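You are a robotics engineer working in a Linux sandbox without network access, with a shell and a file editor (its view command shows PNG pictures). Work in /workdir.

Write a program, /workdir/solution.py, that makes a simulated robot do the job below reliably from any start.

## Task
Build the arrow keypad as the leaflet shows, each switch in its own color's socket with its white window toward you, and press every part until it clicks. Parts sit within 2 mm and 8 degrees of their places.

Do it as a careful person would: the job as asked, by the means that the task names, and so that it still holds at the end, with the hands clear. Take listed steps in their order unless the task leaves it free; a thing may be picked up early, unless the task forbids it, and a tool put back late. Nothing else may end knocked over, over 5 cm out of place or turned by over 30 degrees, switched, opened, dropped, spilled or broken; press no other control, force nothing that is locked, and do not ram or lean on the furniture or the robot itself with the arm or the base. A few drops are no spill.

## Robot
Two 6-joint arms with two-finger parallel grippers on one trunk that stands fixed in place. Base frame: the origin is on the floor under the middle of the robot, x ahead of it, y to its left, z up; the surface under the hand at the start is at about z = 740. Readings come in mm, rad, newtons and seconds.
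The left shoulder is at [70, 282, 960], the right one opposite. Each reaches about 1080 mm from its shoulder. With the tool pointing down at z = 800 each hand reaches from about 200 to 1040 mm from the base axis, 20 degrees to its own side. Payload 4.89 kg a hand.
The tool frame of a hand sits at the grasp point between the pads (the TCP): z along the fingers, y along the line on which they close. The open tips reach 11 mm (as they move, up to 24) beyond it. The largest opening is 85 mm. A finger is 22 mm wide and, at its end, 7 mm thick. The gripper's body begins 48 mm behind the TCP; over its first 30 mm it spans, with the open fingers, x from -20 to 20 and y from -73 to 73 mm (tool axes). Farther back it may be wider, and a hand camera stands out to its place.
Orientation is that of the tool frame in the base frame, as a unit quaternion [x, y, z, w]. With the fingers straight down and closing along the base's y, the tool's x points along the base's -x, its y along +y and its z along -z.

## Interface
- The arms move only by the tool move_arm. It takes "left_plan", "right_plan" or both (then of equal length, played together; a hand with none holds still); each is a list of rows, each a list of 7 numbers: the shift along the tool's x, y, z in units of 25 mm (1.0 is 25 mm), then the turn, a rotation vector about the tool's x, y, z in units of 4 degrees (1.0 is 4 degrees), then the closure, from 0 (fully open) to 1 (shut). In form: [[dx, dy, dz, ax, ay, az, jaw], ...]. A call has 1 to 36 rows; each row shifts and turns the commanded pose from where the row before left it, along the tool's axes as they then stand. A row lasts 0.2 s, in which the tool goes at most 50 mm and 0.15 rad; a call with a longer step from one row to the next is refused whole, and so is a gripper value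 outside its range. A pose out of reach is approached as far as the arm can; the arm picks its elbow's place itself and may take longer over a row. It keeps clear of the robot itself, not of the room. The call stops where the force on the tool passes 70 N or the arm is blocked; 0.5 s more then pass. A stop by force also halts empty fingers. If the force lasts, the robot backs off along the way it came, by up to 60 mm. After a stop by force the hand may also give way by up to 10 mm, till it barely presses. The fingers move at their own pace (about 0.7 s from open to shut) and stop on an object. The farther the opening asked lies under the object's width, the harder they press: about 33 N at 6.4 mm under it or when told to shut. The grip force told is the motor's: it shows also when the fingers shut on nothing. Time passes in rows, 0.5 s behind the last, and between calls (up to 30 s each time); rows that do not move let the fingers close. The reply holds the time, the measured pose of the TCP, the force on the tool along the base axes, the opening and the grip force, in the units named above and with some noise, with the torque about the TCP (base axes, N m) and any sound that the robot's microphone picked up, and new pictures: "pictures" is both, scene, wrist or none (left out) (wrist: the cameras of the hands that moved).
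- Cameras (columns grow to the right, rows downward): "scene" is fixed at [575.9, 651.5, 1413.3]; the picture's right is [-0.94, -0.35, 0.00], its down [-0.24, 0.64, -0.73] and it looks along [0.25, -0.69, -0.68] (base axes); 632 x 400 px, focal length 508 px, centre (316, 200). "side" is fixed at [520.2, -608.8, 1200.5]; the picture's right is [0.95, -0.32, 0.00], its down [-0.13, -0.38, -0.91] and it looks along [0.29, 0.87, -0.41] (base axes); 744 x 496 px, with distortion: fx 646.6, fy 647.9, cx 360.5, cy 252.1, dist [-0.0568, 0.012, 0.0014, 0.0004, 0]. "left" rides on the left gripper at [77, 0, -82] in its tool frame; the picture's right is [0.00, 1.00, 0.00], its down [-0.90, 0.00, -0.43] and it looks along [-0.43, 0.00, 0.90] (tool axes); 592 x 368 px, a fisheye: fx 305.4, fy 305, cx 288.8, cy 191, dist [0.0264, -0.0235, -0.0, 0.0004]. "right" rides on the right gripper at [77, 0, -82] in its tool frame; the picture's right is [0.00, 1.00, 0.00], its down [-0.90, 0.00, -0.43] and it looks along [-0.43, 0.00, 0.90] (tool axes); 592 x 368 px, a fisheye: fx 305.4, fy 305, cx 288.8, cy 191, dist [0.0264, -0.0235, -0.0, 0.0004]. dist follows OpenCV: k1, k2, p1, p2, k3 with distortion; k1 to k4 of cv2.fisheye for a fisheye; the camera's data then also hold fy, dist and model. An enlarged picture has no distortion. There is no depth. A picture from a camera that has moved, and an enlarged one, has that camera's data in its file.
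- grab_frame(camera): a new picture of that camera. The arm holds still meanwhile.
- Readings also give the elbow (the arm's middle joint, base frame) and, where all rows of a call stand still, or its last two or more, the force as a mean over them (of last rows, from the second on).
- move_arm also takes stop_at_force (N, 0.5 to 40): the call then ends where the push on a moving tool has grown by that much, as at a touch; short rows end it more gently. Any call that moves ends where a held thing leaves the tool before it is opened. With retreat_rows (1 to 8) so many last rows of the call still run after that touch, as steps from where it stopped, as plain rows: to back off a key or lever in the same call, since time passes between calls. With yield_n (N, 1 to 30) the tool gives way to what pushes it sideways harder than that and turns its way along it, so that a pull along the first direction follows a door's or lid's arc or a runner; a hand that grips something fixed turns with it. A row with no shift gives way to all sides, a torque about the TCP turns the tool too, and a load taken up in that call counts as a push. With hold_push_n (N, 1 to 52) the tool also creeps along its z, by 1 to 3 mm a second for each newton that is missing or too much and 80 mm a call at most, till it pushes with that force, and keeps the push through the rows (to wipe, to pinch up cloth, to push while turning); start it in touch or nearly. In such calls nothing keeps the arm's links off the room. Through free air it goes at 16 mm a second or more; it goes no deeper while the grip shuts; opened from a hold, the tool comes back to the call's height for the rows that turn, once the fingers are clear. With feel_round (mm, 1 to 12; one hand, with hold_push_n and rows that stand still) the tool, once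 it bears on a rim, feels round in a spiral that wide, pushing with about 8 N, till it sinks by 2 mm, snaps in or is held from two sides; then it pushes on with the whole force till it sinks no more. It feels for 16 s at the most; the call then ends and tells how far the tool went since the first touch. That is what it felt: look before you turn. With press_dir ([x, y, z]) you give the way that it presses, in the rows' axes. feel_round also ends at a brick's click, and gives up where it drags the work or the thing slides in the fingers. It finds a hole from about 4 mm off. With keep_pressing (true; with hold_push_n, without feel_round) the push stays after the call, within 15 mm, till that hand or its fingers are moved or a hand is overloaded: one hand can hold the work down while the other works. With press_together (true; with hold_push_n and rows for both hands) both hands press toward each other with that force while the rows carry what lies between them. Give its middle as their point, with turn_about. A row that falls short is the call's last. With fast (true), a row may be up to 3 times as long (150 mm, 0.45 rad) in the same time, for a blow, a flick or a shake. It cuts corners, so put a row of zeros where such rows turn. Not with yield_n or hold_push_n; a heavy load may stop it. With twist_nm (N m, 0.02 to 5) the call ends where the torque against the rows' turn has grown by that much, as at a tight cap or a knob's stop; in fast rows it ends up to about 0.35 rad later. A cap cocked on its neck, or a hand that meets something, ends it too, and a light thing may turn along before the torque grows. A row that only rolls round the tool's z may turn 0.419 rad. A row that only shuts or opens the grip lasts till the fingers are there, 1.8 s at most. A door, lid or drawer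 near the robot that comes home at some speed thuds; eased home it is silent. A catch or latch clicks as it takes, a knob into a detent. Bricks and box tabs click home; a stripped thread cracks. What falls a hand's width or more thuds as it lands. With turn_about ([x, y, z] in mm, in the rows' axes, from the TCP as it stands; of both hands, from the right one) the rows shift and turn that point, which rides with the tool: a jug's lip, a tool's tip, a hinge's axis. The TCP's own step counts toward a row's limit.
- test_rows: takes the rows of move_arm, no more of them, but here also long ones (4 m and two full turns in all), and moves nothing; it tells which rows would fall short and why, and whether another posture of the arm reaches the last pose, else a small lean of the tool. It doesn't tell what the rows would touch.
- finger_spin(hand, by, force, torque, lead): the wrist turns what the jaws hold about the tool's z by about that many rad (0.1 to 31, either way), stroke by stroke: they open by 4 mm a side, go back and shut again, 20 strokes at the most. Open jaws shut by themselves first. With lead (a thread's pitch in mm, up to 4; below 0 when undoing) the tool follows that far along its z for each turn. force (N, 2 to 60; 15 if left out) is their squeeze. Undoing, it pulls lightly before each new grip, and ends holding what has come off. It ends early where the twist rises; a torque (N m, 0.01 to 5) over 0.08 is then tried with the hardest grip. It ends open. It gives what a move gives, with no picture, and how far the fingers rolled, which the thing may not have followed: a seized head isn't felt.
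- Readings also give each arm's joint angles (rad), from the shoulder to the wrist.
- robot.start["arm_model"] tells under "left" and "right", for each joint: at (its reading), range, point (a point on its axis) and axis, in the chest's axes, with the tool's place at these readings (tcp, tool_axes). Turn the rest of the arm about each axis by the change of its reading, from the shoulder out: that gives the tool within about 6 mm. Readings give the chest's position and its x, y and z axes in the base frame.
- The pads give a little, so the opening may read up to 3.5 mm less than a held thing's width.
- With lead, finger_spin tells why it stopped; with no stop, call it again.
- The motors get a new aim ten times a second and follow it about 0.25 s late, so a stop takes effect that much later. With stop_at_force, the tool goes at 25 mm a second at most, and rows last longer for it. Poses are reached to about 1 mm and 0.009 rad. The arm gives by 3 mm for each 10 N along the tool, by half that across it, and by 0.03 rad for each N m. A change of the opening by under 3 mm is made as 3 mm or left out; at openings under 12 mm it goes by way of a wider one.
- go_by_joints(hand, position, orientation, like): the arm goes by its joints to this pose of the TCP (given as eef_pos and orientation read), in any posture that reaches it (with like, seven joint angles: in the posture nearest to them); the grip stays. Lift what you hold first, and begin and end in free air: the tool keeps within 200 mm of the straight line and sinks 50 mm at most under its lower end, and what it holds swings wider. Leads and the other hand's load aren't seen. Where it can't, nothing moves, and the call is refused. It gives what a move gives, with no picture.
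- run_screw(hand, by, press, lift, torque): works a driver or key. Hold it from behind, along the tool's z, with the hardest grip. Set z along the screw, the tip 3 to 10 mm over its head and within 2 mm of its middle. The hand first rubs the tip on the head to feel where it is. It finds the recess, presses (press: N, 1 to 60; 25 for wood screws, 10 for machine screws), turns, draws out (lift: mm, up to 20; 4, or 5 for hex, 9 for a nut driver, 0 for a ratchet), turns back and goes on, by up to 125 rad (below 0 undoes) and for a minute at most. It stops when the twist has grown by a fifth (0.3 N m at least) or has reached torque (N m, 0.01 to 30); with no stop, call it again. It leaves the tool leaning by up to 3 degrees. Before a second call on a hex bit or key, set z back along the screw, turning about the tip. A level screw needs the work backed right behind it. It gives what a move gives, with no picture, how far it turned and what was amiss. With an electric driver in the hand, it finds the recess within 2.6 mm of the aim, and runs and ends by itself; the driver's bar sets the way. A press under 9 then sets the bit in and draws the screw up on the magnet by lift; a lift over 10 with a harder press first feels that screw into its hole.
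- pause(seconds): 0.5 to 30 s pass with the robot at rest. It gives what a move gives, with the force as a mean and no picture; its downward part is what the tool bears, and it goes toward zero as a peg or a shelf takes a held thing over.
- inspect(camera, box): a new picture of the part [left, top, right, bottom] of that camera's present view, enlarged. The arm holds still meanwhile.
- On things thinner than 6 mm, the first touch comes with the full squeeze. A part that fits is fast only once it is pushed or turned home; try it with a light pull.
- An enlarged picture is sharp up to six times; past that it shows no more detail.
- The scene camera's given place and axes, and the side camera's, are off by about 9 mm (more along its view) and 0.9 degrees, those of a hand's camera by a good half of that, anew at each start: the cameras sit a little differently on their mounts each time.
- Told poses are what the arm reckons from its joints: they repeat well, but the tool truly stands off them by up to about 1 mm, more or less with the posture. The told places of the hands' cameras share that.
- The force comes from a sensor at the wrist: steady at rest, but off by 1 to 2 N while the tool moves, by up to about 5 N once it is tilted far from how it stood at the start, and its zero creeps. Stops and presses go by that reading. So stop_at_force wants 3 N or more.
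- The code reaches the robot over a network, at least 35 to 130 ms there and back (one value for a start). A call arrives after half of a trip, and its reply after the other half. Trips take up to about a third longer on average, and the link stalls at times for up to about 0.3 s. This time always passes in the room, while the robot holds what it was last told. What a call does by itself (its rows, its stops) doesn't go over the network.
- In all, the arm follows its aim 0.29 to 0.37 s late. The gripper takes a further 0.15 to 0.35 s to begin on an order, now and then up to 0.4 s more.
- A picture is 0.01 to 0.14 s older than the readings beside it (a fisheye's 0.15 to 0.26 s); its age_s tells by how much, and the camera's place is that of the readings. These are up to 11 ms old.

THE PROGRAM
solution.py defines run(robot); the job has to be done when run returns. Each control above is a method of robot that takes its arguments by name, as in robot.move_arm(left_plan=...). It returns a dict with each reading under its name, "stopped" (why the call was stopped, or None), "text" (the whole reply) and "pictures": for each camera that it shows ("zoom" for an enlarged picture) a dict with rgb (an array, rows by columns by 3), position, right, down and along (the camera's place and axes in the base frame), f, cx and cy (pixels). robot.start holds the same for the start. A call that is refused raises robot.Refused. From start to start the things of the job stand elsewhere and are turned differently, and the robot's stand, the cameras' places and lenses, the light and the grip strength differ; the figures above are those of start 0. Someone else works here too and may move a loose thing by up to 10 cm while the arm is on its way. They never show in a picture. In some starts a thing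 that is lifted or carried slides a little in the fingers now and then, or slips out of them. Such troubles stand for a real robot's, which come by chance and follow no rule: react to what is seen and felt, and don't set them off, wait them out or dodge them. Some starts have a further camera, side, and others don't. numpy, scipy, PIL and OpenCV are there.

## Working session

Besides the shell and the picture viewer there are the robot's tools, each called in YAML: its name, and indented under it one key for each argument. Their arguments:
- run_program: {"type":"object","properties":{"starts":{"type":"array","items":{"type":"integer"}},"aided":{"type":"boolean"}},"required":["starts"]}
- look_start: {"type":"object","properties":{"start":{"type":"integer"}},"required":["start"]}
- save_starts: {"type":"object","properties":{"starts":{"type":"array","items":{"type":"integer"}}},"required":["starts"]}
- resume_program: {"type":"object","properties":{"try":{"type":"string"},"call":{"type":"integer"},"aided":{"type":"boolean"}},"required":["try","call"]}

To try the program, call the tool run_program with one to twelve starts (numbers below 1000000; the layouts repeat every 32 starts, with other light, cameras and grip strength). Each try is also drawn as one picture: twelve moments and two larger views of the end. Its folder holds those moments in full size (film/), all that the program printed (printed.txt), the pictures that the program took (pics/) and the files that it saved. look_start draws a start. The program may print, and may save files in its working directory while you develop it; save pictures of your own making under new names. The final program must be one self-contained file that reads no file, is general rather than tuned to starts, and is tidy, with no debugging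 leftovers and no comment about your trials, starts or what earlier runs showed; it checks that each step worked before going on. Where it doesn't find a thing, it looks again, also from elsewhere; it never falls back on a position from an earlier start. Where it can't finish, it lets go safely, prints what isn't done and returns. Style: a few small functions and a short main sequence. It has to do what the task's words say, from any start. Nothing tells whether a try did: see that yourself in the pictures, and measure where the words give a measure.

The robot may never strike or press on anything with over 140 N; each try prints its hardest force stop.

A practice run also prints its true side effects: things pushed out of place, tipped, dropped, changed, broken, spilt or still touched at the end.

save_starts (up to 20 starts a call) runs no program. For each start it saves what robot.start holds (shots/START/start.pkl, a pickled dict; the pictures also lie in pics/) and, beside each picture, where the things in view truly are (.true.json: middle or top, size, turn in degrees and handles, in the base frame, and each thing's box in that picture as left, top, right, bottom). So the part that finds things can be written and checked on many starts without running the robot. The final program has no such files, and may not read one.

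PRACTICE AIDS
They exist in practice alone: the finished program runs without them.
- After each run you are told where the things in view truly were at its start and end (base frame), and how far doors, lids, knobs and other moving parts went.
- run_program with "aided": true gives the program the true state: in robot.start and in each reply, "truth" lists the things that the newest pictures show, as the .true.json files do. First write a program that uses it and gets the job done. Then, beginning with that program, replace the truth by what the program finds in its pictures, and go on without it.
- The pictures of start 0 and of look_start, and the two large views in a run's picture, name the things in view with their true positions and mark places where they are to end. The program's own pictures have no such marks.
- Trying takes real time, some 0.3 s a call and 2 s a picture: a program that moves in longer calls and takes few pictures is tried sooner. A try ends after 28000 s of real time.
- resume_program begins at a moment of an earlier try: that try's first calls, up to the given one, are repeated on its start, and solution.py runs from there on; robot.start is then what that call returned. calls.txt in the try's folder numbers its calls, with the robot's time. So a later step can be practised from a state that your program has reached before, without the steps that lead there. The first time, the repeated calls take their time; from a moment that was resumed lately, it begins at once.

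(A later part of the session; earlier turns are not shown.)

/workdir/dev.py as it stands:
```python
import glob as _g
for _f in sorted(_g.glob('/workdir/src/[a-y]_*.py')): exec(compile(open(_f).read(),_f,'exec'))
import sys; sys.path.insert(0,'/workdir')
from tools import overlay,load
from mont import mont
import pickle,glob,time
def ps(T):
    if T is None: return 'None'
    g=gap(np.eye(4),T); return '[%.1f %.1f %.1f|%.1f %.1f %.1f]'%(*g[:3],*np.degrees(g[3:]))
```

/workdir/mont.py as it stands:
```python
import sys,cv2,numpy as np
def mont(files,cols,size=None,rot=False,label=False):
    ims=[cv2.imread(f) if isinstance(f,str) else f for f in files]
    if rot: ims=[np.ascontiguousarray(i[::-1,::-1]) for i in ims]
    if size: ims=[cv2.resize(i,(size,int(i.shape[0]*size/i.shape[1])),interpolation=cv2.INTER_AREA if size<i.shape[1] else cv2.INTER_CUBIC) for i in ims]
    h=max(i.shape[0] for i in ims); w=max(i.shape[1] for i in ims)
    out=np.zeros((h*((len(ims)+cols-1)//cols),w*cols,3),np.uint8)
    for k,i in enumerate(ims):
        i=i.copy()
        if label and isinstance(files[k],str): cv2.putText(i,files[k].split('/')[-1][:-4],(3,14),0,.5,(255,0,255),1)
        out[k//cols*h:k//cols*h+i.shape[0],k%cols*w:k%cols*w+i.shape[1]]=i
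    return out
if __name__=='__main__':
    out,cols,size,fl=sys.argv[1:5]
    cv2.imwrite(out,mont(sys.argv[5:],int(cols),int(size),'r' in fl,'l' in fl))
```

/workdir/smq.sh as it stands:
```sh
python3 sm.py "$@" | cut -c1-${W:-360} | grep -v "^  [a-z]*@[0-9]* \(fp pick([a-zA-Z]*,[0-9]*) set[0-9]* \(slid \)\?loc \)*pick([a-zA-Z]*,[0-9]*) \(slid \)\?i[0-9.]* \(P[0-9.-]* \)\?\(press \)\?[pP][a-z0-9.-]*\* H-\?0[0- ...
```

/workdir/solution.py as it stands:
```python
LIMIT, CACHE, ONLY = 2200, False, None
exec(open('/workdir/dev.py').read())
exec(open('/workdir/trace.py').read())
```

run_program:
  starts: [118,150,131,132,142,124,125,126,127,128,129,130]

```text
start 118: the program ran to its end; ended at 1106 s after 452 calls; force stops 0; side effects: none; picture: runs/027_start118/film.png
truly, at the start (base frame, mm): keypad case middle [644.0, 63.0, 762.0], turned 88.0 degrees; purple controller module middle [774.0, 189.0, 757.0], turned -85.0 degrees; display module middle [896.0, 109.0, 756.0], turned 75.0 degrees; blue key switch middle [737.0, 100.0, 759.0], turned -48.0 degrees; red key switch middle [799.0, 228.0, 759.0], turned -51.0 degrees; yellow key switch middle [707.0, 308.0, 759.0], turned -138.0 degrees; green key switch middle [928.0, 258.0, 749.0], turned -10.0 degrees; blue keycap middle [875.0, 267.0, 756.0], turned 14.0 degrees; red keycap middle [698.0, 214.0, 756.0], turned 80.0 degrees; yellow keycap middle [884.0, 49.0, 756.0], turned 25.0 degrees; green keycap middle [789.0, 299.0, 756.0], turned -177.0 degrees; knurled knob middle [692.0, -111.0, 758.0], turned -137.0 degrees; knurled knob middle [882.0, -93.0, 758.0], turned -111.0 degrees; blue usb lead middle [740.0, 440.0, 743.0]; blue serial card middle [733.0, -192.0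, 781.0], turned 180.0 degrees; blue usb plug middle [842.0, 408.0, 745.0], turned -90.0 degrees
truly, at the end (base frame, mm): keypad case middle [565.0, 60.0, 756.0], turned -89.0 degrees; purple controller module middle [565.0, 120.0, 769.0], turned -89.0 degrees; display module middle [596.0, 62.0, 769.0], turned -89.0 degrees; blue key switch middle [535.0, 48.0, 761.0], turned -89.0 degrees; red key switch middle [557.0, 48.0, 761.0], turned -90.0 degrees; yellow key switch middle [535.0, 70.0, 761.0], turned -90.0 degrees; green key switch middle [535.0, 26.0, 761.0], turned -90.0 degrees; blue keycap middle [535.0, 48.0, 773.0], turned -89.0 degrees; red keycap middle [557.0, 48.0, 773.0], turned -89.0 degrees; yellow keycap middle [535.0, 70.0, 773.0], turned -89.0 degrees; green keycap middle [535.0, 26.0, 773.0], turned -90.0 degrees; knurled knob middle [553.0, -4.0, 771.0], turned -106.0 degrees; knurled knob middle [593.0, -4.0, 771.0], turned -170.0 degrees
The keypad is built.

start 150: the program ran to its end; ended at 1106 s after 467 calls; force stops 0; side effects: none; picture: runs/027_start150/film.png
truly, at the start (base frame, mm): keypad case middle [644.0, 63.0, 762.0], turned 88.0 degrees; purple controller module middle [773.0, 189.0, 757.0], turned -85.0 degrees; display module middle [896.0, 109.0, 756.0], turned 75.0 degrees; blue key switch middle [737.0, 100.0, 759.0], turned -48.0 degrees; red key switch middle [799.0, 228.0, 759.0], turned -51.0 degrees; yellow key switch middle [707.0, 308.0, 759.0], turned -138.0 degrees; green key switch middle [928.0, 258.0, 749.0], turned -10.0 degrees; blue keycap middle [875.0, 267.0, 756.0], turned 14.0 degrees; red keycap middle [698.0, 214.0, 756.0], turned 80.0 degrees; yellow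 keycap middle [884.0, 49.0, 756.0], turned 25.0 degrees; green keycap middle [789.0, 299.0, 756.0], turned -177.0 degrees; knurled knob middle [692.0, -111.0, 758.0], turned -137.0 degrees; knurled knob middle [882.0, -93.0, 758.0], turned -111.0 degrees; blue serial card middle [733.0, -192.0, 781.0], turned 180.0 degrees; red processor card middle [765.0, -192.0, 781.0], turned 180.0 degrees; blue usb lead middle [740.0, 440.0, 743.0]
truly, at the end (base frame, mm): keypad case middle [562.0, 60.0, 756.0], turned -91.0 degrees; purple controller module middle [563.0, 120.0, 769.0], turned -91.0 degrees; display module middle [593.0, 62.0, 769.0], turned -91.0 degrees; blue key switch middle [532.0, 49.0, 761.0], turned -91.0 degrees; red key switch middle [554.0, 48.0, 761.0], turned -91.0 degrees; yellow key switch middle [532.0, 71.0, 761.0], turned -91.0 degrees; green key switch middle [531.0, 27.0, 761.0], turned -91.0 degrees; blue keycap middle [532.0, 49.0, 773.0], turned -91.0 degrees; red keycap middle [554.0, 48.0, 773.0], turned -91.0 degrees; yellow keycap middle [532.0, 71.0, 773.0], turned -89.0 degrees; green keycap middle [531.0, 27.0, 773.0], turned -91.0 degrees; knurled knob middle [549.0, -3.0, 771.0], turned -108.0 degrees; knurled knob middle [589.0, -4.0, 771.0], turned -172.0 degrees
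The keypad is built.

start 131: the program ran to its end; ended at 889 s after 382 calls; force stops 0; side effects: none; picture: runs/027_start131/film.png
truly, at the start (base frame, mm): keypad case middle [480.0, -214.0, 764.0], turned -24.0 degrees; purple controller module middle [703.0, -198.0, 757.0], turned -102.0 degrees; display module middle [692.0, -305.0, 756.0], turned 84.0 degrees; blue key switch middle [694.0, 42.0, 749.0], turned -89.0 degrees; red key switch middle [640.0, -199.0, 759.0], turned -47.0 degrees; yellow key switch middle [433.0, -341.0, 749.0], turned -163.0 degrees; green key switch middle [495.0, -36.0, 759.0], turned -101.0 degrees; blue keycap middle [426.0, 55.0, 746.0], turned 120.0 degrees; red keycap middle [660.0, -129.0, 756.0], turned -168.0 degrees; yellow keycap middle [629.0, -29.0, 756.0], turned -54.0 degrees; green keycap middle [701.0, -144.0, 756.0], turned 144.0 degrees; knurled knob middle [585.0, -417.0, 758.0], turned -36.0 degrees; knurled knob middle [503.0, -91.0, 758.0], turned 9.0 degrees; yellow clock card middle [629.0, -492.0, 781.0], turned 180.0 degrees; green memory card middle [661.0, -492.0, 781.0], turned 180.0 degrees; white video card middle [597.0, -492.0, 781.0], turned 180.0 degrees
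truly, at the end (base frame, mm): keypad case middle [377.0, -192.0, 756.0], turned -90.0 degrees; purple controller module middle [378.0, -132.0, 769.0], turned -90.0 degrees; display module middle [408.0, -190.0, 769.0], turned -90.0 degrees; blue key switch middle [347.0, -204.0, 761.0], turned -90.0 degrees; red key switch middle [369.0, -204.0, 761.0], turned -90.0 degrees; yellow key switch middle [347.0, -182.0, 761.0], turned -90.0 degrees; green key switch middle [347.0, -226.0, 761.0], turned -90.0 degrees; blue keycap middle [347.0, -204.0, 773.0], turned -90.0 degrees; red keycap middle [369.0, -204.0, 773.0], turned -90.0 degrees; yellow keycap middle [347.0, -182.0, 773.0], turned -90.0 degrees; green keycap middle [347.0, -226.0, 773.0], turned -91.0 degrees; knurled knob middle [365.0, -256.0, 771.0], turned 54.0 degrees; knurled knob middle [405.0, -256.0, 771.0], turned 39.0 degrees; green audio lead middle [540.0, 270.0, 743.0]; blue serial card middle [533.0, -492.0, 781.0], turned 180.0 degrees; red processor card middle [565.0, -492.0, 781.0], turned 180.0 degrees
The keypad is built.

start 132: the program ran to its end; ended at 1066 s after 431 calls; force stops 0; side effects: none; picture: runs/027_start132/film.png
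truly, at the start (base frame, mm): keypad case middle [605.0, -1.0, 762.0], turned 71.0 degrees; purple controller module middle [546.0, -160.0, 747.0], turned -138.0 degrees; display module middle [851.0, -114.0, 756.0], turned -178.0 degrees; blue key switch middle [792.0, 2.0, 759.0], turned 32.0 degrees; red key switch middle [852.0, 71.0, 759.0], turned 159.0 degrees; yellow key switch middle [773.0, 250.0, 749.0], turned -139.0 degrees; green key switch middle [897.0, -54.0, 748.0], turned 62.0 degrees; blue keycap middle [810.0, 84.0, 756.0], turned 115.0 degrees; red keycap middle [784.0, -57.0, 756.0], turned -103.0 degrees; yellow keycap middle [873.0, 162.0, 756.0], turned -113.0 degrees; green keycap middle [728.0, 37.0, 756.0], turned -55.0 degrees; knurled knob middle [745.0, -181.0, 758.0], turned 42.0 degrees; knurled knob middle [670.0, -197.0, 758.0], turned 59.0 degrees; blue serial card middle [683.0, -292.0, 781.0], turned 180.0 degrees; red processor card middle [715.0, -292.0, 781.0], turned 180.0 degrees; white video card middle [747.0, -292.0, 781.0], turned 180.0 degrees
truly, at the end (base frame, mm): keypad case middle [532.0, 47.0, 756.0], turned -90.0 degrees; purple controller module middle [533.0, 107.0, 769.0], turned -90.0 degrees; display module middle [563.0, 49.0, 769.0], turned -90.0 degrees; blue key switch middle [502.0, 35.0, 761.0], turned -90.0 degrees; red key switch middle [524.0, 35.0, 761.0], turned -90.0 degrees; yellow key switch middle [502.0, 57.0, 761.0], turned -90.0 degrees; green key switch middle [502.0, 13.0, 761.0], turned -90.0 degrees; blue keycap middle [502.0, 35.0, 773.0], turned -90.0 degrees; red keycap middle [524.0, 35.0, 773.0], turned -88.0 degrees; yellow keycap middle [502.0, 57.0, 773.0], turned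 -90.0 degrees; green keycap middle [502.0, 13.0, 773.0], turned -90.0 degrees; knurled knob middle [560.0, -17.0, 771.0], turned 72.0 degrees; knurled knob middle [520.0, -17.0, 771.0], turned 119.0 degrees; blue serial card middle [683.0, -292.0, 781.0], turned 180.0 degrees; red processor card middle [715.0, -292.0, 781.0], turned 180.0 degrees; blue usb lead middle [690.0, 340.0, 743.0]
The keypad is built.

start 142: the program ran to its end; ended at 1347 s after 526 calls; force stops 0; side effects: none; picture: runs/027_start142/film.png
truly, at the start (base frame, mm): keypad case middle [684.0, -76.0, 764.0], turned -43.0 degrees; purple controller module middle [802.0, 109.0, 757.0], turned 49.0 degrees; display module middle [900.0, -186.0, 756.0], turned 63.0 degrees; blue key switch middle [895.0, 69.0, 759.0], turned 175.0 degrees; red key switch middle [803.0, 204.0, 749.0], turned 35.0 degrees; yellow key switch middle [867.0, 132.0, 759.0], turned -79.0 degrees; green key switch middle [709.0, 216.0, 749.0], turned -77.0 degrees; blue keycap middle [752.0, -243.0, 756.0], turned 161.0 degrees; red keycap middle [908.0, 119.0, 756.0], turned 15.0 degrees; yellow keycap middle [872.0, -131.0, 756.0], turned -156.0 degrees; green keycap middle [814.0, 15.0, 756.0], turned -128.0 degrees; knurled knob middle [890.0, -273.0, 758.0], turned 30.0 degrees; knurled knob middle [837.0, -262.0, 758.0], turned 23.0 degrees; blue serial card middle [733.0, -342.0, 781.0], turned 180.0 degrees; red processor card middle [765.0, -342.0, 781.0], turned 180.0 degrees; blue usb lead middle [740.0, 290.0, 743.0]
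truly, at the end (base frame, mm): keypad case middle [581.0, -78.0, 756.0], turned -90.0 degrees; purple controller module middle [582.0, -18.0, 769.0], turned -90.0 degrees; display module middle [612.0, -76.0, 769.0], turned -90.0 degrees; blue key switch middle [551.0, -90.0, 761.0], turned -90.0 degrees; red key switch middle [573.0, -90.0, 761.0], turned -90.0 degrees; yellow key switch middle [551.0, -68.0, 761.0], turned -90.0 degrees; green key switch middle [550.0, -112.0, 761.0], turned -90.0 degrees; blue keycap middle [551.0, -90.0, 773.0], turned -90.0 degrees; red keycap middle [573.0, -90.0, 773.0], turned -90.0 degrees; yellow keycap middle [551.0, -68.0, 773.0], turned -90.0 degrees; green keycap middle [550.0, -112.0, 773.0], turned -90.0 degrees; knurled knob middle [608.0, -142.0, 771.0], turned -60.0 degrees; knurled knob middle [568.0, -142.0, 771.0], turned -67.0 degrees
The keypad is built.

start 124: the program ran to its end; ended at 1144 s after 483 calls; force stops 0; side effects: none; picture: runs/027_start124/film.png
truly, at the start (base frame, mm): keypad case middle [605.0, -20.0, 766.0], turned -90.0 degrees; purple controller module middle [629.0, -197.0, 757.0], turned -111.0 degrees; display module middle [505.0, -70.0, 756.0], turned 82.0 degrees; blue key switch middle [736.0, -151.0, 748.0], turned -40.0 degrees; red key switch middle [565.0, 282.0, 749.0], turned 114.0 degrees; yellow key switch middle [577.0, 167.0, 759.0], turned 15.0 degrees; green key switch middle [393.0, 166.0, 749.0], turned -129.0 degrees; blue keycap middle [691.0, 58.0, 756.0], turned -127.0 degrees; red keycap middle [582.0, 115.0, 756.0], turned 100.0 degrees; yellow keycap middle [717.0, 189.0, 756.0], turned -89.0 degrees; green keycap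 middle [576.0, -148.0, 756.0], turned -148.0 degrees; knurled knob middle [699.0, -155.0, 758.0], turned -84.0 degrees; knurled knob middle [533.0, -155.0, 758.0], turned 18.0 degrees; blue usb plug middle [642.0, 308.0, 745.0], turned -90.0 degrees; blue usb plug middle [642.0, 372.0, 745.0], turned -90.0 degrees; blue serial card middle [533.0, -292.0, 781.0], turned 180.0 degrees
truly, at the end (base frame, mm): keypad case middle [605.0, -21.0, 766.0], turned -90.0 degrees; purple controller module middle [606.0, 39.0, 779.0], turned -90.0 degrees; display module middle [637.0, -19.0, 779.0], turned -90.0 degrees; blue key switch middle [575.0, -32.0, 771.0], turned -90.0 degrees; red key switch middle [597.0, -33.0, 771.0], turned -90.0 degrees; yellow key switch middle [575.0, -10.0, 771.0], turned -90.0 degrees; green key switch middle [575.0, -54.0, 771.0], turned -90.0 degrees; blue keycap middle [575.0, -32.0, 783.0], turned -92.0 degrees; red keycap middle [597.0, -33.0, 783.0], turned -90.0 degrees; yellow keycap middle [575.0, -10.0, 783.0], turned -91.0 degrees; green keycap middle [575.0, -54.0, 783.0], turned -90.0 degrees; knurled knob middle [633.0, -85.0, 781.0], turned -54.0 degrees; knurled knob middle [593.0, -85.0, 781.0], turned 46.0 degrees; blue serial card middle [533.0, -292.0, 781.0], turned 180.0 degrees; red processor card middle [565.0, -292.0, 781.0], turned 180.0 degrees; white video card middle [597.0, -292.0, 781.0], turned 180.0 degrees
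The keypad is built.

start 125: the program ran to its end; ended at 1104 s after 429 calls; force stops 0; side effects: none; picture: runs/027_start125/film.png
truly, at the start (base frame, mm): keypad case middle [755.0, 30.0, 766.0], turned -90.0 degrees; purple controller module middle [620.0, -80.0, 751.0], turned 165.0 degrees; display module middle [647.0, 15.0, 756.0], turned 105.0 degrees; blue key switch middle [794.0, 314.0, 749.0], turned -52.0 degrees; red key switch middle [735.0, 288.0, 749.0], turned 43.0 degrees; yellow key switch middle [740.0, 163.0, 759.0], turned 64.0 degrees; green key switch middle [850.0, 69.0, 759.0], turned 122.0 degrees; blue keycap middle [588.0, 248.0, 746.0], turned -136.0 degrees; red keycap middle [616.0, 64.0, 748.0], turned -92.0 degrees; yellow keycap middle [675.0, 106.0, 756.0], turned -2.0 degrees; green keycap middle [774.0, 188.0, 756.0], turned -9.0 degrees; knurled knob middle [530.0, 74.0, 748.0], turned -149.0 degrees; knurled knob middle [836.0, -84.0, 758.0], turned 141.0 degrees; blue serial card middle [683.0, -242.0, 781.0], turned 180.0 degrees; red processor card middle [715.0, -242.0, 781.0], turned 180.0 degrees; white video card middle [747.0, -242.0, 781.0], turned 180.0 degrees
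truly, at the end (base frame, mm): keypad case middle [755.0, 29.0, 766.0], turned -90.0 degrees; purple controller module middle [756.0, 89.0, 779.0], turned -90.0 degrees; display module middle [786.0, 31.0, 779.0], turned -90.0 degrees; blue key switch middle [725.0, 17.0, 771.0], turned -91.0 degrees; red key switch middle [747.0, 17.0, 771.0], turned -90.0 degrees; yellow key switch middle [725.0, 39.0, 771.0], turned -91.0 degrees; green key switch middle [725.0, -5.0, 771.0], turned -90.0 degrees; blue keycap middle [725.0, 17.0, 783.0], turned -91.0 degrees; red keycap middle [747.0, 17.0, 783.0], turned -90.0 degrees; yellow keycap middle [725.0, 39.0, 783.0], turned -91.0 degrees; green keycap middle [725.0, -5.0, 783.0], turned -90.0 degrees; knurled knob middle [743.0, -35.0, 781.0], turned -179.0 degrees; knurled knob middle [783.0, -35.0, 781.0], turned 141.0 degrees; blue serial card middle [683.0, -242.0, 781.0], turned 180.0 degrees; red processor card middle [715.0, -242.0, 781.0], turned 180.0 degrees
The keypad is built.

start 126: the program ran to its end; ended at 1115 s after 456 calls; force stops 0; side effects: none; picture: runs/027_start126/film.png
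truly, at the start (base frame, mm): keypad case middle [755.0, -20.0, 766.0], turned -90.0 degrees; purple controller module middle [630.0, 99.0, 755.0], turned -88.0 degrees; display module middle [770.0, -208.0, 756.0], turned -84.0 degrees; blue key switch middle [645.0, 25.0, 759.0], turned -10.0 degrees; red key switch middle [663.0, 198.0, 759.0], turned 105.0 degrees; yellow key switch middle [855.0, -47.0, 759.0], turned -163.0 degrees; green key switch middle [678.0, -41.0, 759.0], turned -171.0 degrees; blue keycap middle [793.0, 240.0, 746.0], turned 82.0 degrees; red keycap middle [581.0, 216.0, 746.0], turned -125.0 degrees; yellow keycap middle [864.0, 146.0, 756.0], turned 147.0 degrees; green keycap middle [892.0, 112.0, 748.0], turned 114.0 degrees; knurled knob middle [819.0, -185.0, 758.0], turned 169.0 degrees; knurled knob middle [837.0, -146.0, 758.0], turned 80.0 degrees; blue serial card middle [683.0, -292.0, 781.0], turned 180.0 degrees; red processor card middle [715.0, -292.0, 781.0], turned 180.0 degrees; white video card middle [747.0, -292.0, 781.0], turned 180.0 degrees
truly, at the end (base frame, mm): keypad case middle [756.0, -20.0, 766.0], turned -90.0 degrees; purple controller module middle [757.0, 40.0, 779.0], turned -90.0 degrees; display module middle [787.0, -18.0, 779.0], turned -90.0 degrees; blue key switch middle [726.0, -32.0, 771.0], turned -90.0 degrees; red key switch middle [748.0, -32.0, 771.0], turned -90.0 degrees; yellow key switch middle [726.0, -10.0, 771.0], turned -90.0 degrees; green key switch middle [726.0, -54.0, 771.0], turned -90.0 degrees; blue keycap middle [726.0, -32.0, 783.0], turned -90.0 degrees; red keycap middle [748.0, -32.0, 783.0], turned -90.0 degrees; yellow keycap middle [726.0, -10.0,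 783.0], turned -90.0 degrees; green keycap middle [726.0, -54.0, 783.0], turned -90.0 degrees; knurled knob middle [744.0, -84.0, 781.0], turned 168.0 degrees; knurled knob middle [784.0, -84.0, 781.0], turned 79.0 degrees; blue serial card middle [683.0, -292.0, 781.0], turned 180.0 degrees; red processor card middle [715.0, -292.0, 781.0], turned 180.0 degrees; blue usb lead middle [690.0, 340.0, 743.0]
The keypad is built.

start 127: the program ran to its end; ended at 1384 s after 554 calls; force stops 0; side effects: none; picture: runs/027_start127/film.png
truly, at the start (base frame, mm): keypad case middle [805.0, -70.0, 766.0], turned -90.0 degrees; purple controller module middle [911.0, -51.0, 757.0], turned 83.0 degrees; display module middle [608.0, -90.0, 746.0], turned 79.0 degrees; blue key switch middle [914.0, 99.0, 759.0], turned 83.0 degrees; red key switch middle [690.0, -75.0, 759.0], turned -45.0 degrees; yellow key switch middle [717.0, 46.0, 759.0], turned 28.0 degrees; green key switch middle [697.0, 176.0, 749.0], turned -57.0 degrees; blue keycap middle [558.0, 46.0, 746.0], turned -8.0 degrees; red keycap middle [751.0, 205.0, 746.0], turned 168.0 degrees; yellow keycap middle [751.0, -195.0, 756.0], turned -177.0 degrees; green keycap middle [827.0, 196.0, 746.0], turned 44.0 degrees; knurled knob middle [717.0, -113.0, 758.0], turned -35.0 degrees; knurled knob middle [915.0, -237.0, 758.0], turned 98.0 degrees; blue serial card middle [733.0, -342.0, 781.0], turned 180.0 degrees; red processor card middle [765.0, -342.0, 781.0], turned 180.0 degrees; white video card middle [797.0, -342.0, 781.0], turned 180.0 degrees
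truly, at the end (base frame, mm): keypad case middle [826.0, -92.0, 766.0], turned -90.0 degrees; purple controller module middle [827.0, -32.0, 779.0], turned -90.0 degrees; display module middle [857.0, -90.0, 779.0], turned -90.0 degrees; blue key switch middle [796.0, -104.0, 771.0], turned -90.0 degrees; red key switch middle [818.0, -104.0, 771.0], turned -90.0 degrees; yellow key switch middle [796.0, -82.0, 771.0], turned -90.0 degrees; green key switch middle [796.0, -126.0, 771.0], turned -90.0 degrees; blue keycap middle [796.0, -104.0, 783.0], turned -90.0 degrees; red keycap middle [818.0, -104.0, 783.0], turned -90.0 degrees; yellow keycap middle [796.0, -82.0, 783.0], turned -90.0 degrees; green keycap middle [796.0, -126.0, 783.0], turned -90.0 degrees; knurled knob middle [814.0, -156.0, 781.0], turned -35.0 degrees; knurled knob middle [854.0, -156.0, 781.0], turned 99.0 degrees
The keypad is built.

start 128: the program ran to its end; ended at 1595 s after 641 calls; force stops 0; side effects: none; picture: runs/027_start128/film.png
truly, at the start (base frame, mm): keypad case middle [755.0, 30.0, 766.0], turned -90.0 degrees; purple controller module middle [730.0, -96.0, 757.0], turned -132.0 degrees; display module middle [811.0, -145.0, 756.0], turned -95.0 degrees; blue key switch middle [781.0, 268.0, 749.0], turned 90.0 degrees; red key switch middle [864.0, 33.0, 759.0], turned -15.0 degrees; yellow key switch middle [584.0, 135.0, 749.0], turned 109.0 degrees; green key switch middle [896.0, 0.0, 748.0], turned -5.0 degrees; blue keycap middle [618.0, 150.0, 748.0], turned -153.0 degrees; red keycap middle [836.0, 89.0, 756.0], turned 13.0 degrees; yellow keycap middle [834.0, 237.0, 756.0], turned -49.0 degrees; green keycap middle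 [754.0, 305.0, 746.0], turned -61.0 degrees; knurled knob middle [666.0, 153.0, 758.0], turned 173.0 degrees; knurled knob middle [894.0, -92.0, 750.0], turned -88.0 degrees; blue usb lead middle [690.0, 390.0, 743.0]; blue serial card middle [683.0, -242.0, 781.0], turned 180.0 degrees; red processor card middle [715.0, -242.0, 781.0], turned 180.0 degrees
truly, at the end (base frame, mm): keypad case middle [755.0, 30.0, 766.0], turned -90.0 degrees; purple controller module middle [756.0, 90.0, 779.0], turned -90.0 degrees; display module middle [787.0, 32.0, 779.0], turned -90.0 degrees; blue key switch middle [725.0, 18.0, 771.0], turned -91.0 degrees; red key switch middle [747.0, 18.0, 771.0], turned -91.0 degrees; yellow key switch middle [725.0, 40.0, 771.0], turned -90.0 degrees; green key switch middle [725.0, -4.0, 771.0], turned -90.0 degrees; blue keycap middle [725.0, 18.0, 783.0], turned -91.0 degrees; red keycap middle [747.0, 18.0, 783.0], turned -90.0 degrees; yellow keycap middle [725.0, 40.0, 783.0], turned -90.0 degrees; green keycap middle [725.0, -4.0, 783.0], turned -90.0 degrees; knurled knob middle [743.0, -34.0, 781.0], turned 143.0 degrees; knurled knob middle [783.0, -34.0, 781.0], turned 15.0 degrees; blue serial card middle [683.0, -242.0, 781.0], turned 180.0 degrees; red processor card middle [715.0, -242.0, 781.0], turned 180.0 degrees
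The keypad is built.

start 129: the program ran to its end; ended at 1436 s after 585 calls; force stops 0; side effects: none; picture: runs/027_start129/film.png
truly, at the start (base frame, mm): keypad case middle [805.0, -20.0, 766.0], turned -90.0 degrees; purple controller module middle [616.0, 20.0, 747.0], turned -84.0 degrees; display module middle [852.0, -154.0, 756.0], turned -85.0 degrees; blue key switch middle [865.0, 235.0, 749.0], turned -17.0 degrees; red key switch middle [920.0, 10.0, 759.0], turned 85.0 degrees; yellow key switch middle [729.0, 49.0, 759.0], turned -175.0 degrees; green key switch middle [725.0, 152.0, 759.0], turned 77.0 degrees; blue keycap middle [917.0, -167.0, 756.0], turned -152.0 degrees; red keycap middle [936.0, 86.0, 746.0], turned 5.0 degrees; yellow keycap middle [766.0, 275.0, 746.0], turned 163.0 degrees; green keycap middle [595.0, 142.0, 746.0], turned 104.0 degrees; knurled knob middle [645.0, 61.0, 748.0], turned 174.0 degrees; knurled knob middle [705.0, -20.0, 758.0], turned -123.0 degrees; blue serial card middle [733.0, -292.0, 781.0], turned 180.0 degrees; blue usb lead middle [740.0, 340.0, 743.0]; red processor card middle [765.0, -292.0, 781.0], turned 180.0 degrees
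truly, at the end (base frame, mm): keypad case middle [838.0, 5.0, 766.0], turned -91.0 degrees; purple controller module middle [839.0, 65.0, 779.0], turned -91.0 degrees; display module middle [869.0, 6.0, 779.0], turned -91.0 degrees; blue key switch middle [808.0, -7.0, 771.0], turned -91.0 degrees; red key switch middle [830.0, -7.0, 771.0], turned -91.0 degrees; yellow key switch middle [808.0, 15.0, 771.0], turned -91.0 degrees; green key switch middle [807.0, -29.0, 771.0], turned -91.0 degrees; blue keycap middle [808.0, -7.0, 783.0], turned -93.0 degrees; red keycap middle [830.0, -7.0, 783.0], turned -91.0 degrees; yellow keycap middle [808.0, 15.0, 783.0], turned -90.0 degrees; green keycap middle [807.0, -29.0, 783.0], turned -91.0 degrees; knurled knob middle [865.0, -60.0, 781.0], turned 134.0 degrees; knurled knob middle [825.0, -59.0, 781.0], turned -153.0 degrees; blue serial card middle [733.0, -292.0, 781.0], turned 180.0 degrees
The keypad is built.

start 130: the program ran to its end; ended at 1112 s after 450 calls; force stops 0; side effects: none; picture: runs/027_start130/film.png
truly, at the start (base frame, mm): keypad case middle [786.0, -42.0, 766.0], turned -15.0 degrees; purple controller module middle [634.0, -153.0, 756.0], turned 85.0 degrees; display module middle [785.0, -210.0, 756.0], turned -90.0 degrees; blue key switch middle [721.0, -197.0, 759.0], turned -164.0 degrees; red key switch middle [664.0, 108.0, 759.0], turned -169.0 degrees; yellow key switch middle [647.0, -205.0, 759.0], turned -126.0 degrees; green key switch middle [828.0, 212.0, 749.0], turned 88.0 degrees; blue keycap middle [656.0, -36.0, 756.0], turned -144.0 degrees; red keycap middle [810.0, 94.0, 756.0], turned -48.0 degrees; yellow keycap middle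 [603.0, 68.0, 746.0], turned 121.0 degrees; green keycap middle [890.0, 166.0, 748.0], turned 171.0 degrees; knurled knob middle [586.0, 141.0, 748.0], turned 158.0 degrees; knurled knob middle [858.0, -182.0, 758.0], turned -95.0 degrees; blue usb lead middle [690.0, 340.0, 743.0]; blue usb plug middle [792.0, 308.0, 745.0], turned -90.0 degrees; blue serial card middle [683.0, -292.0, 781.0], turned 180.0 degrees
truly, at the end (base frame, mm): keypad case middle [496.0, -61.0, 756.0], turned -90.0 degrees; purple controller module middle [497.0, -1.0, 769.0], turned -90.0 degrees; display module middle [527.0, -59.0, 769.0], turned -91.0 degrees; blue key switch middle [465.0, -73.0, 761.0], turned -90.0 degrees; red key switch middle [487.0, -73.0, 761.0], turned -91.0 degrees; yellow key switch middle [466.0, -51.0, 761.0], turned -90.0 degrees; green key switch middle [465.0, -95.0, 761.0], turned -90.0 degrees; blue keycap middle [465.0, -73.0, 773.0], turned -90.0 degrees; red keycap middle [487.0, -73.0, 773.0], turned -91.0 degrees; yellow keycap middle [466.0, -51.0, 773.0], turned -90.0 degrees; green keycap middle [465.0, -95.0, 773.0], turned -90.0 degrees; knurled knob middle [483.0, -125.0, 771.0], turned 128.0 degrees; knurled knob middle [523.0, -125.0, 771.0], turned -96.0 degrees; blue serial card middle [683.0, -292.0, 781.0], turned 180.0 degrees; red processor card middle [715.0, -292.0, 781.0], turned 180.0 degrees; blue usb lead middle [690.0, 340.0, 743.0]
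The keypad is built.
```

```bash
cd /workdir; cp keep/solution_024.py solution.py; rm -rf runs/027*/pics; sh smq.sh runs/027_start* | cut -c1-420; grep -h "touch ->" runs/027_start{118,150,131,132,142}/log.txt; grep -c "closed w0.0" runs/027_start*/log.txt | grep -v ":0"; grep -h "recognise" runs/027_start118/log.txt | head -8
```

```text
## 027_start118
  pre mc mc rec0.41:k013 rec0.40:k014 fp pick(cL,7) set0 mc pick(dL,0) slid i5.7 P-0.6* H0.00 pick(cL,0) i5.9 P-0.3* H0.47 pick(bsL,0) i1.7 press* H0.33 pick(rsL,0) i2.0 press* H0.06 pick(ysL,0) i1.6 press* H0.02 fp pick(gsL,0) set0 loc pick(gsL,0) <pick 6 : the held thing left> LOST Xw15.6 loc fp pick(gsR,0) i1.6 press* H0.03 pick(bkL,0) i2.2 P-2.7* H0.06 p
## 027_start124
  pre mc mc rec0.51:k014 rec0.39:k015 fp pick(dR,0) i5.5 P-0.6* H-0.21 fp pick(cR,0) set0 loc pick(cR,0) i5.6 P-0.6* H0.39 fp pick(bsR,3) set75 loc fp pick(bsL,27) set0 loc pick(bsL,0) i1.5 press* H0.23 fp pick(rsL,0) set0 loc pick(rsL,0) i1.7 press* H-0.04 pick(ysL,0) i1.2 press* H0.39 pick(gsL,0) i1.3 press* H0.04 pick(bkL,0) slid i1.6 press* H-0.12 fp pic
## 027_start125
  pre mc mc rec0.52:k007 fp pick(dR,0) slid i5.6 P-0.8* H-0.18 pick(cL,34) i6.1 P-0.6* looks_s0.32:k029 H0.53 pick(bsL,0) slid insX set0 slid loc pick(bsR,0) i2.1 press* H0.07 pick(rsL,0) i3.0 P2.7 press* H-0.07 pick(ysL,0) slid insX set0 slid loc pick(ysR,0) i1.6 press* H0.27 pick(gsL,0) i1.3 press* H-0.12 pick(bkL,0) i0.9 press* H-0.14 fp pick(rkL,34) set1
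## 027_start126
  pre mc mc rec0.03:k011 rec0.51:k013 rec0.31:k014 rec0.42:k016 rec0.43:k017 rec0.03:k021 rec0.03:k022 fp['display'] loc fp pick(dR,0) i6.0 P-0.6* H-0.02 pick(cL,20) slid i5.6 P-0.0* H0.96 pick(bsL,0) i1.6 press* H-0.12 pick(rsL,0) i1.8 press* H0.07 pick(ysR,0) i1.5 press* H0.05 pick(gsR,0) i0.8 press* H0.01 pick(bkL,0) slid i1.3 press* H0.00 pick(rkL,0) i1.
## 027_start127
  pre mc mc rec0.50:k012 rec0.60:k013 rec0.53:k014 rec0.53:k020 rec0.34:k021 rec0.69:k022 rec0.32:k023 rec0.66:k024 rec0.32:k025 fp pick(dR,0) sight_c0.11:k029 sight_c0.18:k030 sight_c0.20:k031 sight_c0.20:k032 sight_c0.15:k033 sight_c0.09:k034 sight_c0.14:k035 sight_c0.15:k036 sight_c0.07:k037 sight_c0.12:k038 mcX <travel 12 : the held thing lef hear> trave
## 027_start128
  pre mc mc rec0.45:k013 rec0.38:k014 fp pick(dR,0) i5.9 P-0.8* H-0.17 pick(cL,0) i6.1 P-0.3* H0.51 pick(bsL,0) i1.4 press* H-0.27 pick(rsL,0) i2.4 press* H-0.06 pick(ysL,0) i1.2 press* H-0.04 fp pick(gsR,5) set91 loc fp pick(gsL,60) travelX X loc fp pick(gsR,42) <pick 5 : the force on the to> set0 loc pick(gsR,0) i1.9 press* H-0.02 fp pick(bkL,33) <pick 5 :
## 027_start129
  pre mc mcX mc mc rec0.62:k019 rec0.63:k020 rec0.03:k023 rec0.50:k024 rec0.38:k025 rec0.03:k027 rec0.03:k029 fp fp pick(dR,0) set0 loc pick(dL,0) i6.1 P-0.7* H-0.29 pick(cL,0) i6.1 P-0.7* H0.36 pick(bsL,0) i1.5 press* H-0.19 fp pick(rsL,12) set0 slid loc pick(rsR,0) i1.6 press* H-0.04 pick(ysR,0) i1.1 press* H0.01 pick(gsR,0) i1.6 press* H0.04 pick(bkR,0) s
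## 027_start130
  pre mc mc rec0.65:k013 rec0.03:k015 fp['red keycap'] pick(cL,0) set0 mc pick(dR,0) i5.7 P-0.0* H-0.06 pick(cR,25) i6.2 P0.6* H0.24 pick(bsR,0) i1.3 press* H0.31 pick(rsR,0) i1.8 press* H0.02 pick(ysR,0) i1.2 press* H-0.03 fp pick(gsL,30) set0 loc pick(gsL,0) i1.8 press* H0.08 pick(bkL,0) slid i1.6 P1.0* H-0.07 pick(rkL,0) i1.1 press* H-0.15 pick(ykL,0) i1.
## 027_start131
  pre mc mc rec0.40:k011 fp pick(cL,5) set0 mc pick(dR,0) i5.7 P-0.2* H-0.13 pick(cR,2) i5.9 P0.1* H0.79 fp pick(bsR,6) set0 loc pick(bsR,0) i1.5 press* H-0.01 pick(rsR,0) i1.9 press* H0.01 pick(ysR,0) i1.4 press* H-0.02 pick(gsR,0) i1.6 press* H-0.16 pick(bkR,0) i0.5* H-0.13 pick(rkR,0) i1.5 press* H-0.21 pick(ykL,0) i1.2 press* H-0.15 pick(gkL,0) i1.3 pres
## 027_start132
  pre mc mc fp pick(cL,5) pick0.03:k018 X mcX mc pick(cL,3) set0 mc pick(dR,0) i5.6 P-0.3* H0.11 pick(cR,0) i6.0 P-0.4* H0.18 pick(bsR,0) i1.6 press* H0.21 pick(rsL,0) i1.8 press* H0.07 pick(ysL,0) i1.4 press* H-0.01 fp pick(gsR,21) set75 loc fp pick(gsL,33) set0 loc pick(gsL,0) i2.2 press* H0.01 pick(bkL,0) slid i2.2 press* H-0.02 pick(rkL,0) i1.6 press* H-
## 027_start142
  pre mc mc rec0.49:k009 rec0.03:k010 rec0.40:k015 rec0.51:k018 rec0.40:k019 rec0.45:k021 rec0.41:k022 fp['display', 'green switch'] loc rec0.21:k026 rec0.42:k027 rec0.42:k028 fp['display'] fp pick(cL,5) set0 mc pick(dR,0) i6.0 P0.0* H0.05 pick(cR,0) i6.0 P-0.1* H0.56 pick(bsL,0) slid slid i2.2 press* H0.28 pick(rsL,0) i1.9 press* H0.05 pick(ysL,0) i1.9 pres
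## 027_start150
  pre mc mc rec0.47:k013 rec0.44:k014 fp pick(cL,7) set0 mc pick(dL,0) i5.9 P-0.5* H0.06 pick(cL,0) <travel 3 : the held thing left> travelX LOST insX loc fp pick(cL,0) i5.7 P3.6 P3.5 P3.3 press loc rec0.41:k034 mc H4.59 press press loc mc H4.94 press* H-0.18 pick(bsL,0) i2.2 press* H0.33 pick(rsL,0) <travel 3 : the held thing left> travelX LOST insX loc fp 
  86 touch -> -0.4841486922320506 expected 766.21
 130 touch -> -0.196955625444712 expected 765.49
  83 touch -> 0.17056430615838636 expected 765.81
 135 touch -> -0.44899147759175406 expected 765.56
  82 touch -> 0.22191567157734227 expected 764.59
 133 touch -> -0.19456217960309274 expected 765.48
  90 touch -> -0.19967390171043675 expected 765.08
 143 touch -> None expected 765.01
  88 touch -> 0.16473734311240307 expected 765.53
 141 touch -> 0.007603733799939505 expected 766.52
 178  recognise -> red keycap 0.97 at [698. 213. 756.] tilt 0 yaw 80 of 2 k007
 189  recognise -> green keycap 0.93 at [789. 299. 756.] tilt 0 yaw -177 of 2 k008
 197  recognise -> red switch 0.98 at [799. 228. 759.] tilt 0 yaw -51 of 1 k009
 204  recognise -> controller 0.91 at [773. 189. 756.] tilt 0 yaw -85 of 1 k010
 215  recognise -> blue switch 0.94 at [737. 100. 759.] tilt 0 yaw -48 of 3 k011
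 227  recognise -> blue keycap 1.01 at [874. 267. 756.] tilt 0 yaw 13 of 2 k012
 242  recognise -> display 0.41 at [840. 405. 747.] tilt 160 yaw -168 of 1 k013
 272  recognise -> display 0.40 at [835. 408. 746.] tilt 0 yaw 0 of 1 k014
```

```bash
cd /workdir; sed -n 1,14p runs/027_start132/log.txt | cut -c1-170; echo ....; awk '/find_parts/||/recognise/||/locate/||/====/' runs/027_start142/log.txt | head -34 | cut -c1-150; echo ....; awk '/==== controller/,/==== blue switch/' runs/027_start150/log.txt | cut -c1-150; ls runs/027_start142 | grep survey
```

```text
  42 survey -> 4 views k001
  51 spot_case -> [608.0 -2.0 767.0|0.0 0.0 70.0]
  82 refine -> measure_case found 0.80 d[-3.5 0.7 -1.6|-0.0 -4.7 1.4] k002
  89 play -> touch l [4] w0.0 F[ 0 -1  0] at [599. -28. 789.] miss 6.7 STOP: 11 : the force on the t 
  90 touch -> -0.19967390171043675 expected 765.08
  94 refine -> measure_case found 0.80 d[-0.0 -0.0 0.0|0.0 -0.0 -0.0] k003
  94 measure_case -> True left [604.5 -1.3 765.2|-2.9 -4.1 71.3] mount [3.7 -1.1 2.3|-0.1 -0.0 -0.2]
 133 refine -> measure_case found 0.80 d[0.1 0.1 0.1|-0.0 -0.1 0.0] k004
 143 touch -> None expected 765.01
 143 measure_case -> True right [604.5 -1.2 765.3|-3.0 -4.1 71.3] mount [2.9 -4.5 12.5|0.3 -0.1 -0.3]
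 143 find_parts ()
 168  survey -> 4 views k005
 196  recognise -> controller 0.91 at [ 546. -159.  746.] tilt 0 yaw -138 of 1 k006
 206  recognise -> red keycap 0.99 at [784. -57. 756.] tilt 0 yaw -103 of 2 k007
....
 142 find_parts ()
 192  recognise -> blue keycap 1.01 at [ 751. -243.  757.] tilt 0 yaw 161 of 3 k007
 217  recognise -> controller 0.84 at [802. 109. 757.] tilt 0 yaw 49 of 1 k008
 232  recognise -> green switch 0.49 at [709. 216. 749.] tilt 0 yaw -76 of 2 k009
 255  recognise -> green switch 0.03 at [709. 216. 750.] tilt 0 yaw 0 of 2 k010
 264  recognise -> red switch 0.95 at [803. 204. 750.] tilt 0 yaw 36 of 2 k011
 276  recognise -> green keycap 1.00 at [814.  15. 757.] tilt 0 yaw -128 of 2 k012
 295  recognise -> yellow keycap 0.99 at [ 872. -131.  756.] tilt 0 yaw -156 of 2 k013
 310  recognise -> yellow switch 0.94 at [867. 132. 760.] tilt 0 yaw -79 of 1 k014
 338  recognise -> blue switch 0.40 at [ 891. -200.  750.] tilt 60 yaw -179 of 2 k015
 356  recognise -> blue switch 0.94 at [895.  69. 759.] tilt 0 yaw 175 of 2 k016
 375  recognise -> red keycap 1.00 at [908. 119. 757.] tilt 0 yaw 15 of 1 k017
 391  recognise -> display 0.51 at [835. 260. 756.] tilt 156 yaw 175 of 1 k018
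 422  recognise -> display 0.40 at [840. 255. 749.] tilt 180 yaw 34 of 1 k019
 442  recognise -> front knob 0.96 at [ 837. -262.  758.] tilt 0 yaw 1 of 2 k020
 454  recognise -> back knob 0.45 at [ 900. -186.  756.] tilt 91 yaw 71 of 1 k021
 474  recognise -> back knob 0.41 at [ 899. -184.  761.] tilt 82 yaw -97 of 1 k022
 487  recognise -> back knob 0.84 at [ 890. -273.  758.] tilt 0 yaw 9 of 1 k023
 487 find_parts -> mat [804.1 -71.1 750.0|0.0 0.0 -0.0] leaflet [153.9 1.1 -10.0|-0.0 -0.0 0.0] missing ['display', 'green switch']
 487 install ==== display
 487  locate display
 487   find_parts (0,)
 527    recognise -> green switch 0.85 at [624. 212. 749.] tilt 75 yaw -80 of 1 k025
 550    recognise -> display 0.21 at [ 907. -181.  743.] tilt 180 yaw -30 of 1 k026
 572    recognise -> display 0.42 at [841. 255. 748.] tilt 180 yaw 55 of 1 k027
 613    recognise -> display 0.42 at [837. 254. 746.] tilt 164 yaw 180 of 1 k028
 613   find_parts -> mat [804.1 -71.7 750.0|0.0 0.0 0.1] leaflet [153.9 -2.6 -10.0|-0.0 -0.0 -0.1] missing ['display']
 613   find_parts (1,)
 654    recognise -> display 0.93 at [ 900. -186.  756.] tilt 0 yaw 63 of 1 k030
 654   find_parts -> mat [804.3 -69.1 750.0|0.0 0.0 0.1] leaflet [155.7 2.7 -10.0|-0.0 -0.0 -0.1] missing []
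 731 install ==== controller
 773 install ==== blue switch
 826 install ==== red switch
 872 install ==== yellow switch
....
 487 install ==== controller
 487  pick controller left w21 slack 18 lean 0 roll -13
 491   refine -> pick found 0.84 d[-0.0 -0.1 0.5|0.1 0.5 0.1] k028
 497   grip -> closed w21.1
 499  pick -> w21.1
 500  play -> travel l [] w0.0 F[0 0 0] at [739. 178. 830.] miss 187.3 STOP: 3 : the held thing left 
 500  lift_over -> FAILED left [562.2 120.1 809.6|-0.8 -179.8 -0.2]
 500  still_holds -> LOST w0.0
 500  insert -> FAILED
 500  locate controller
 500   find_parts (0,)
 518    survey -> 4 views k029
 535    recognise -> controller 0.91 at [773. 189. 756.] tilt 0 yaw -85 of 1 k030
 535   find_parts -> mat [795.6 91.8 750.0|0.0 -0.0 -1.0] leaflet [166.4 -2.8 -10.0|-0.0 0.0 4.0] missing []
 535  pick controller left w21 slack 18 lean 0 roll 167
 546   refine -> pick found 0.83 d[0.1 -0.4 0.3|0.1 0.0 -0.0] k031
 551   grip -> closed w20.9
 554  pick -> w20.9
 560  refine -> sight_load found 0.68 d[-0.2 -0.1 -0.2|0.4 -0.4 -0.2] k032
 561  refine -> sight_case found 0.75 d[-0.5 0.2 -0.2|-0.2 0.0 0.1] k033
 567  play -> push_in l [True, 20] w20.9 F[-2  0  5] rel [-0.0 0.5 5.7|0.2 -0.1 0.0]  
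 575  play -> push_in l [23] w20.9 F[-7  2 22] rel [-0.0 0.6 3.6|0.7 -0.3 -0.1]  
 580  play -> push_in l [23] w20.9 F[-10   3  22] rel [0.1 0.6 3.5|0.6 -0.3 -0.1]  
 585  play -> push_in l [23] w20.9 F[-7  3 22] rel [0.1 0.7 3.3|0.7 -0.3 -0.2]  
 599  play -> press l [26] w0.0 F[-8  3 26] tip [-60.1   0.9  15.9]  
 601  locate controller
 612   recognise -> controller 0.41 at [551. 127. 778.] tilt 93 yaw 172 of 1 k034
 646   recognise -> controller 0.75 at [562. 120. 772.] tilt 5 yaw -91 of 1 k035
 656   refine -> measure_case found 0.74 d[0.7 -0.0 0.1|0.2 0.1 -0.1] k036
 656   measure_case -> True left [561.2 60.4 759.7|-0.2 0.3 -90.6] mount [0.1 -2.4 -11.1|-0.5 0.4 -0.1]
 656  height_in_socket -> 4.59
 660  play -> press l [6] w0.0 F[-1  0  1] tip [-60.2  15.2  20.5] STOP: 4 : the force on the to 
 664  play -> press l [36] w0.0 F[-8  4 34] tip [-60.3  14.9  13.3]  
 666  locate controller
 681   recognise -> controller 0.89 at [563. 120. 772.] tilt 6 yaw -91 of 1 k037
 689   refine -> measure_case found 0.74 d[0.3 0.0 -0.1|-0.0 -0.0 -0.2] k038
 689   measure_case -> True left [561.4 60.4 759.6|-0.1 0.3 -90.7] mount [0.1 -2.4 -11.1|-0.5 0.4 -0.1]
 689  height_in_socket -> 4.94
 696  play -> press l [36] w0.0 F[-5  3 37] tip [-60.3 -12.8  10.8]  heard: snap
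 701  refine -> sight_case found 0.88 d[0.1 -0.1 0.3|-0.0 -0.2 -0.0] k039
 701  refine -> looks_seated found 0.78 d[0.1 -0.0 -0.3|0.1 -0.3 0.1] k040
 701  height_in_socket -> -0.18
 702 install ==== blue switch
k001_survey.jpg
k001_survey.pkl
k006_survey.jpg
k006_survey.pkl
k024_survey.jpg
k024_survey.pkl
k029_survey.jpg
k029_survey.pkl
k060_survey.jpg
k060_survey.pkl
k070_survey.jpg
k070_survey.pkl
k073_survey.jpg
k073_survey.pkl
```

```bash
cd /workdir/runs/027_start142; python3 ../../mont.py ../../v/a.png 2 660 l k015*.jpg k026*.jpg k030*.jpg k009*.jpg; cat ../../off.py | head -30
```

```text
# offline reconstruction of the bench from a kept view
import os; os.environ['OMP_NUM_THREADS']='1'
exec(open('/workdir/dev.py').read())
class FakeRobot:
    def __init__(s,n): s.start=pickle.load(open('/workdir/shots/%d/start.pkl'%(n%32),'rb'))
def bench_at(run,k):
    n=int(run.split('start')[1]); b=Bench(FakeRobot(n))
    S=pickle.load(open(glob.glob(run+'/state_*.pkl')[0],'rb')); b.mat,b.leaflet=S['mat'],S['leaflet']
    D,items,extra=pickle.load(open(glob.glob(run+'/k%03d_*.pkl'%k)[0],'rb'))
    def same(p,q): return len(p)==len(q) and all(a[0]==c[0] and np.allclose(a[1],c[1]) for a,c in zip(p,q))
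    for pieces,T in D[-1][3][2:]+items:
        if len(pieces)>=len(b.case.model.pieces) and pieces[0][0]=='white': b.case.model,b.case.pose=Model(pieces,1.5),T; continue
        for p in b.parts[::-1]:
            if same(p.model.pieces,pieces) and p.pose is None: p.pose=T; break
    b.busy=b.hands[0]
    return b
def P(b,name): return next(p for p in b.parts if p.name==name)
def views_of(f):
    D,items,extra=pickle.load(open(f,'rb')); V=[]
    for l,tool,cam,bl in D:
        l=dict(l); l['rgb']=cv2.imdecode(l['rgb'],1); v=View(l,tool,np.eye(4),[(Model(p,5),T) for p,T in bl]); v.camera=cam; V.append(v)
    return V,items,extra
```

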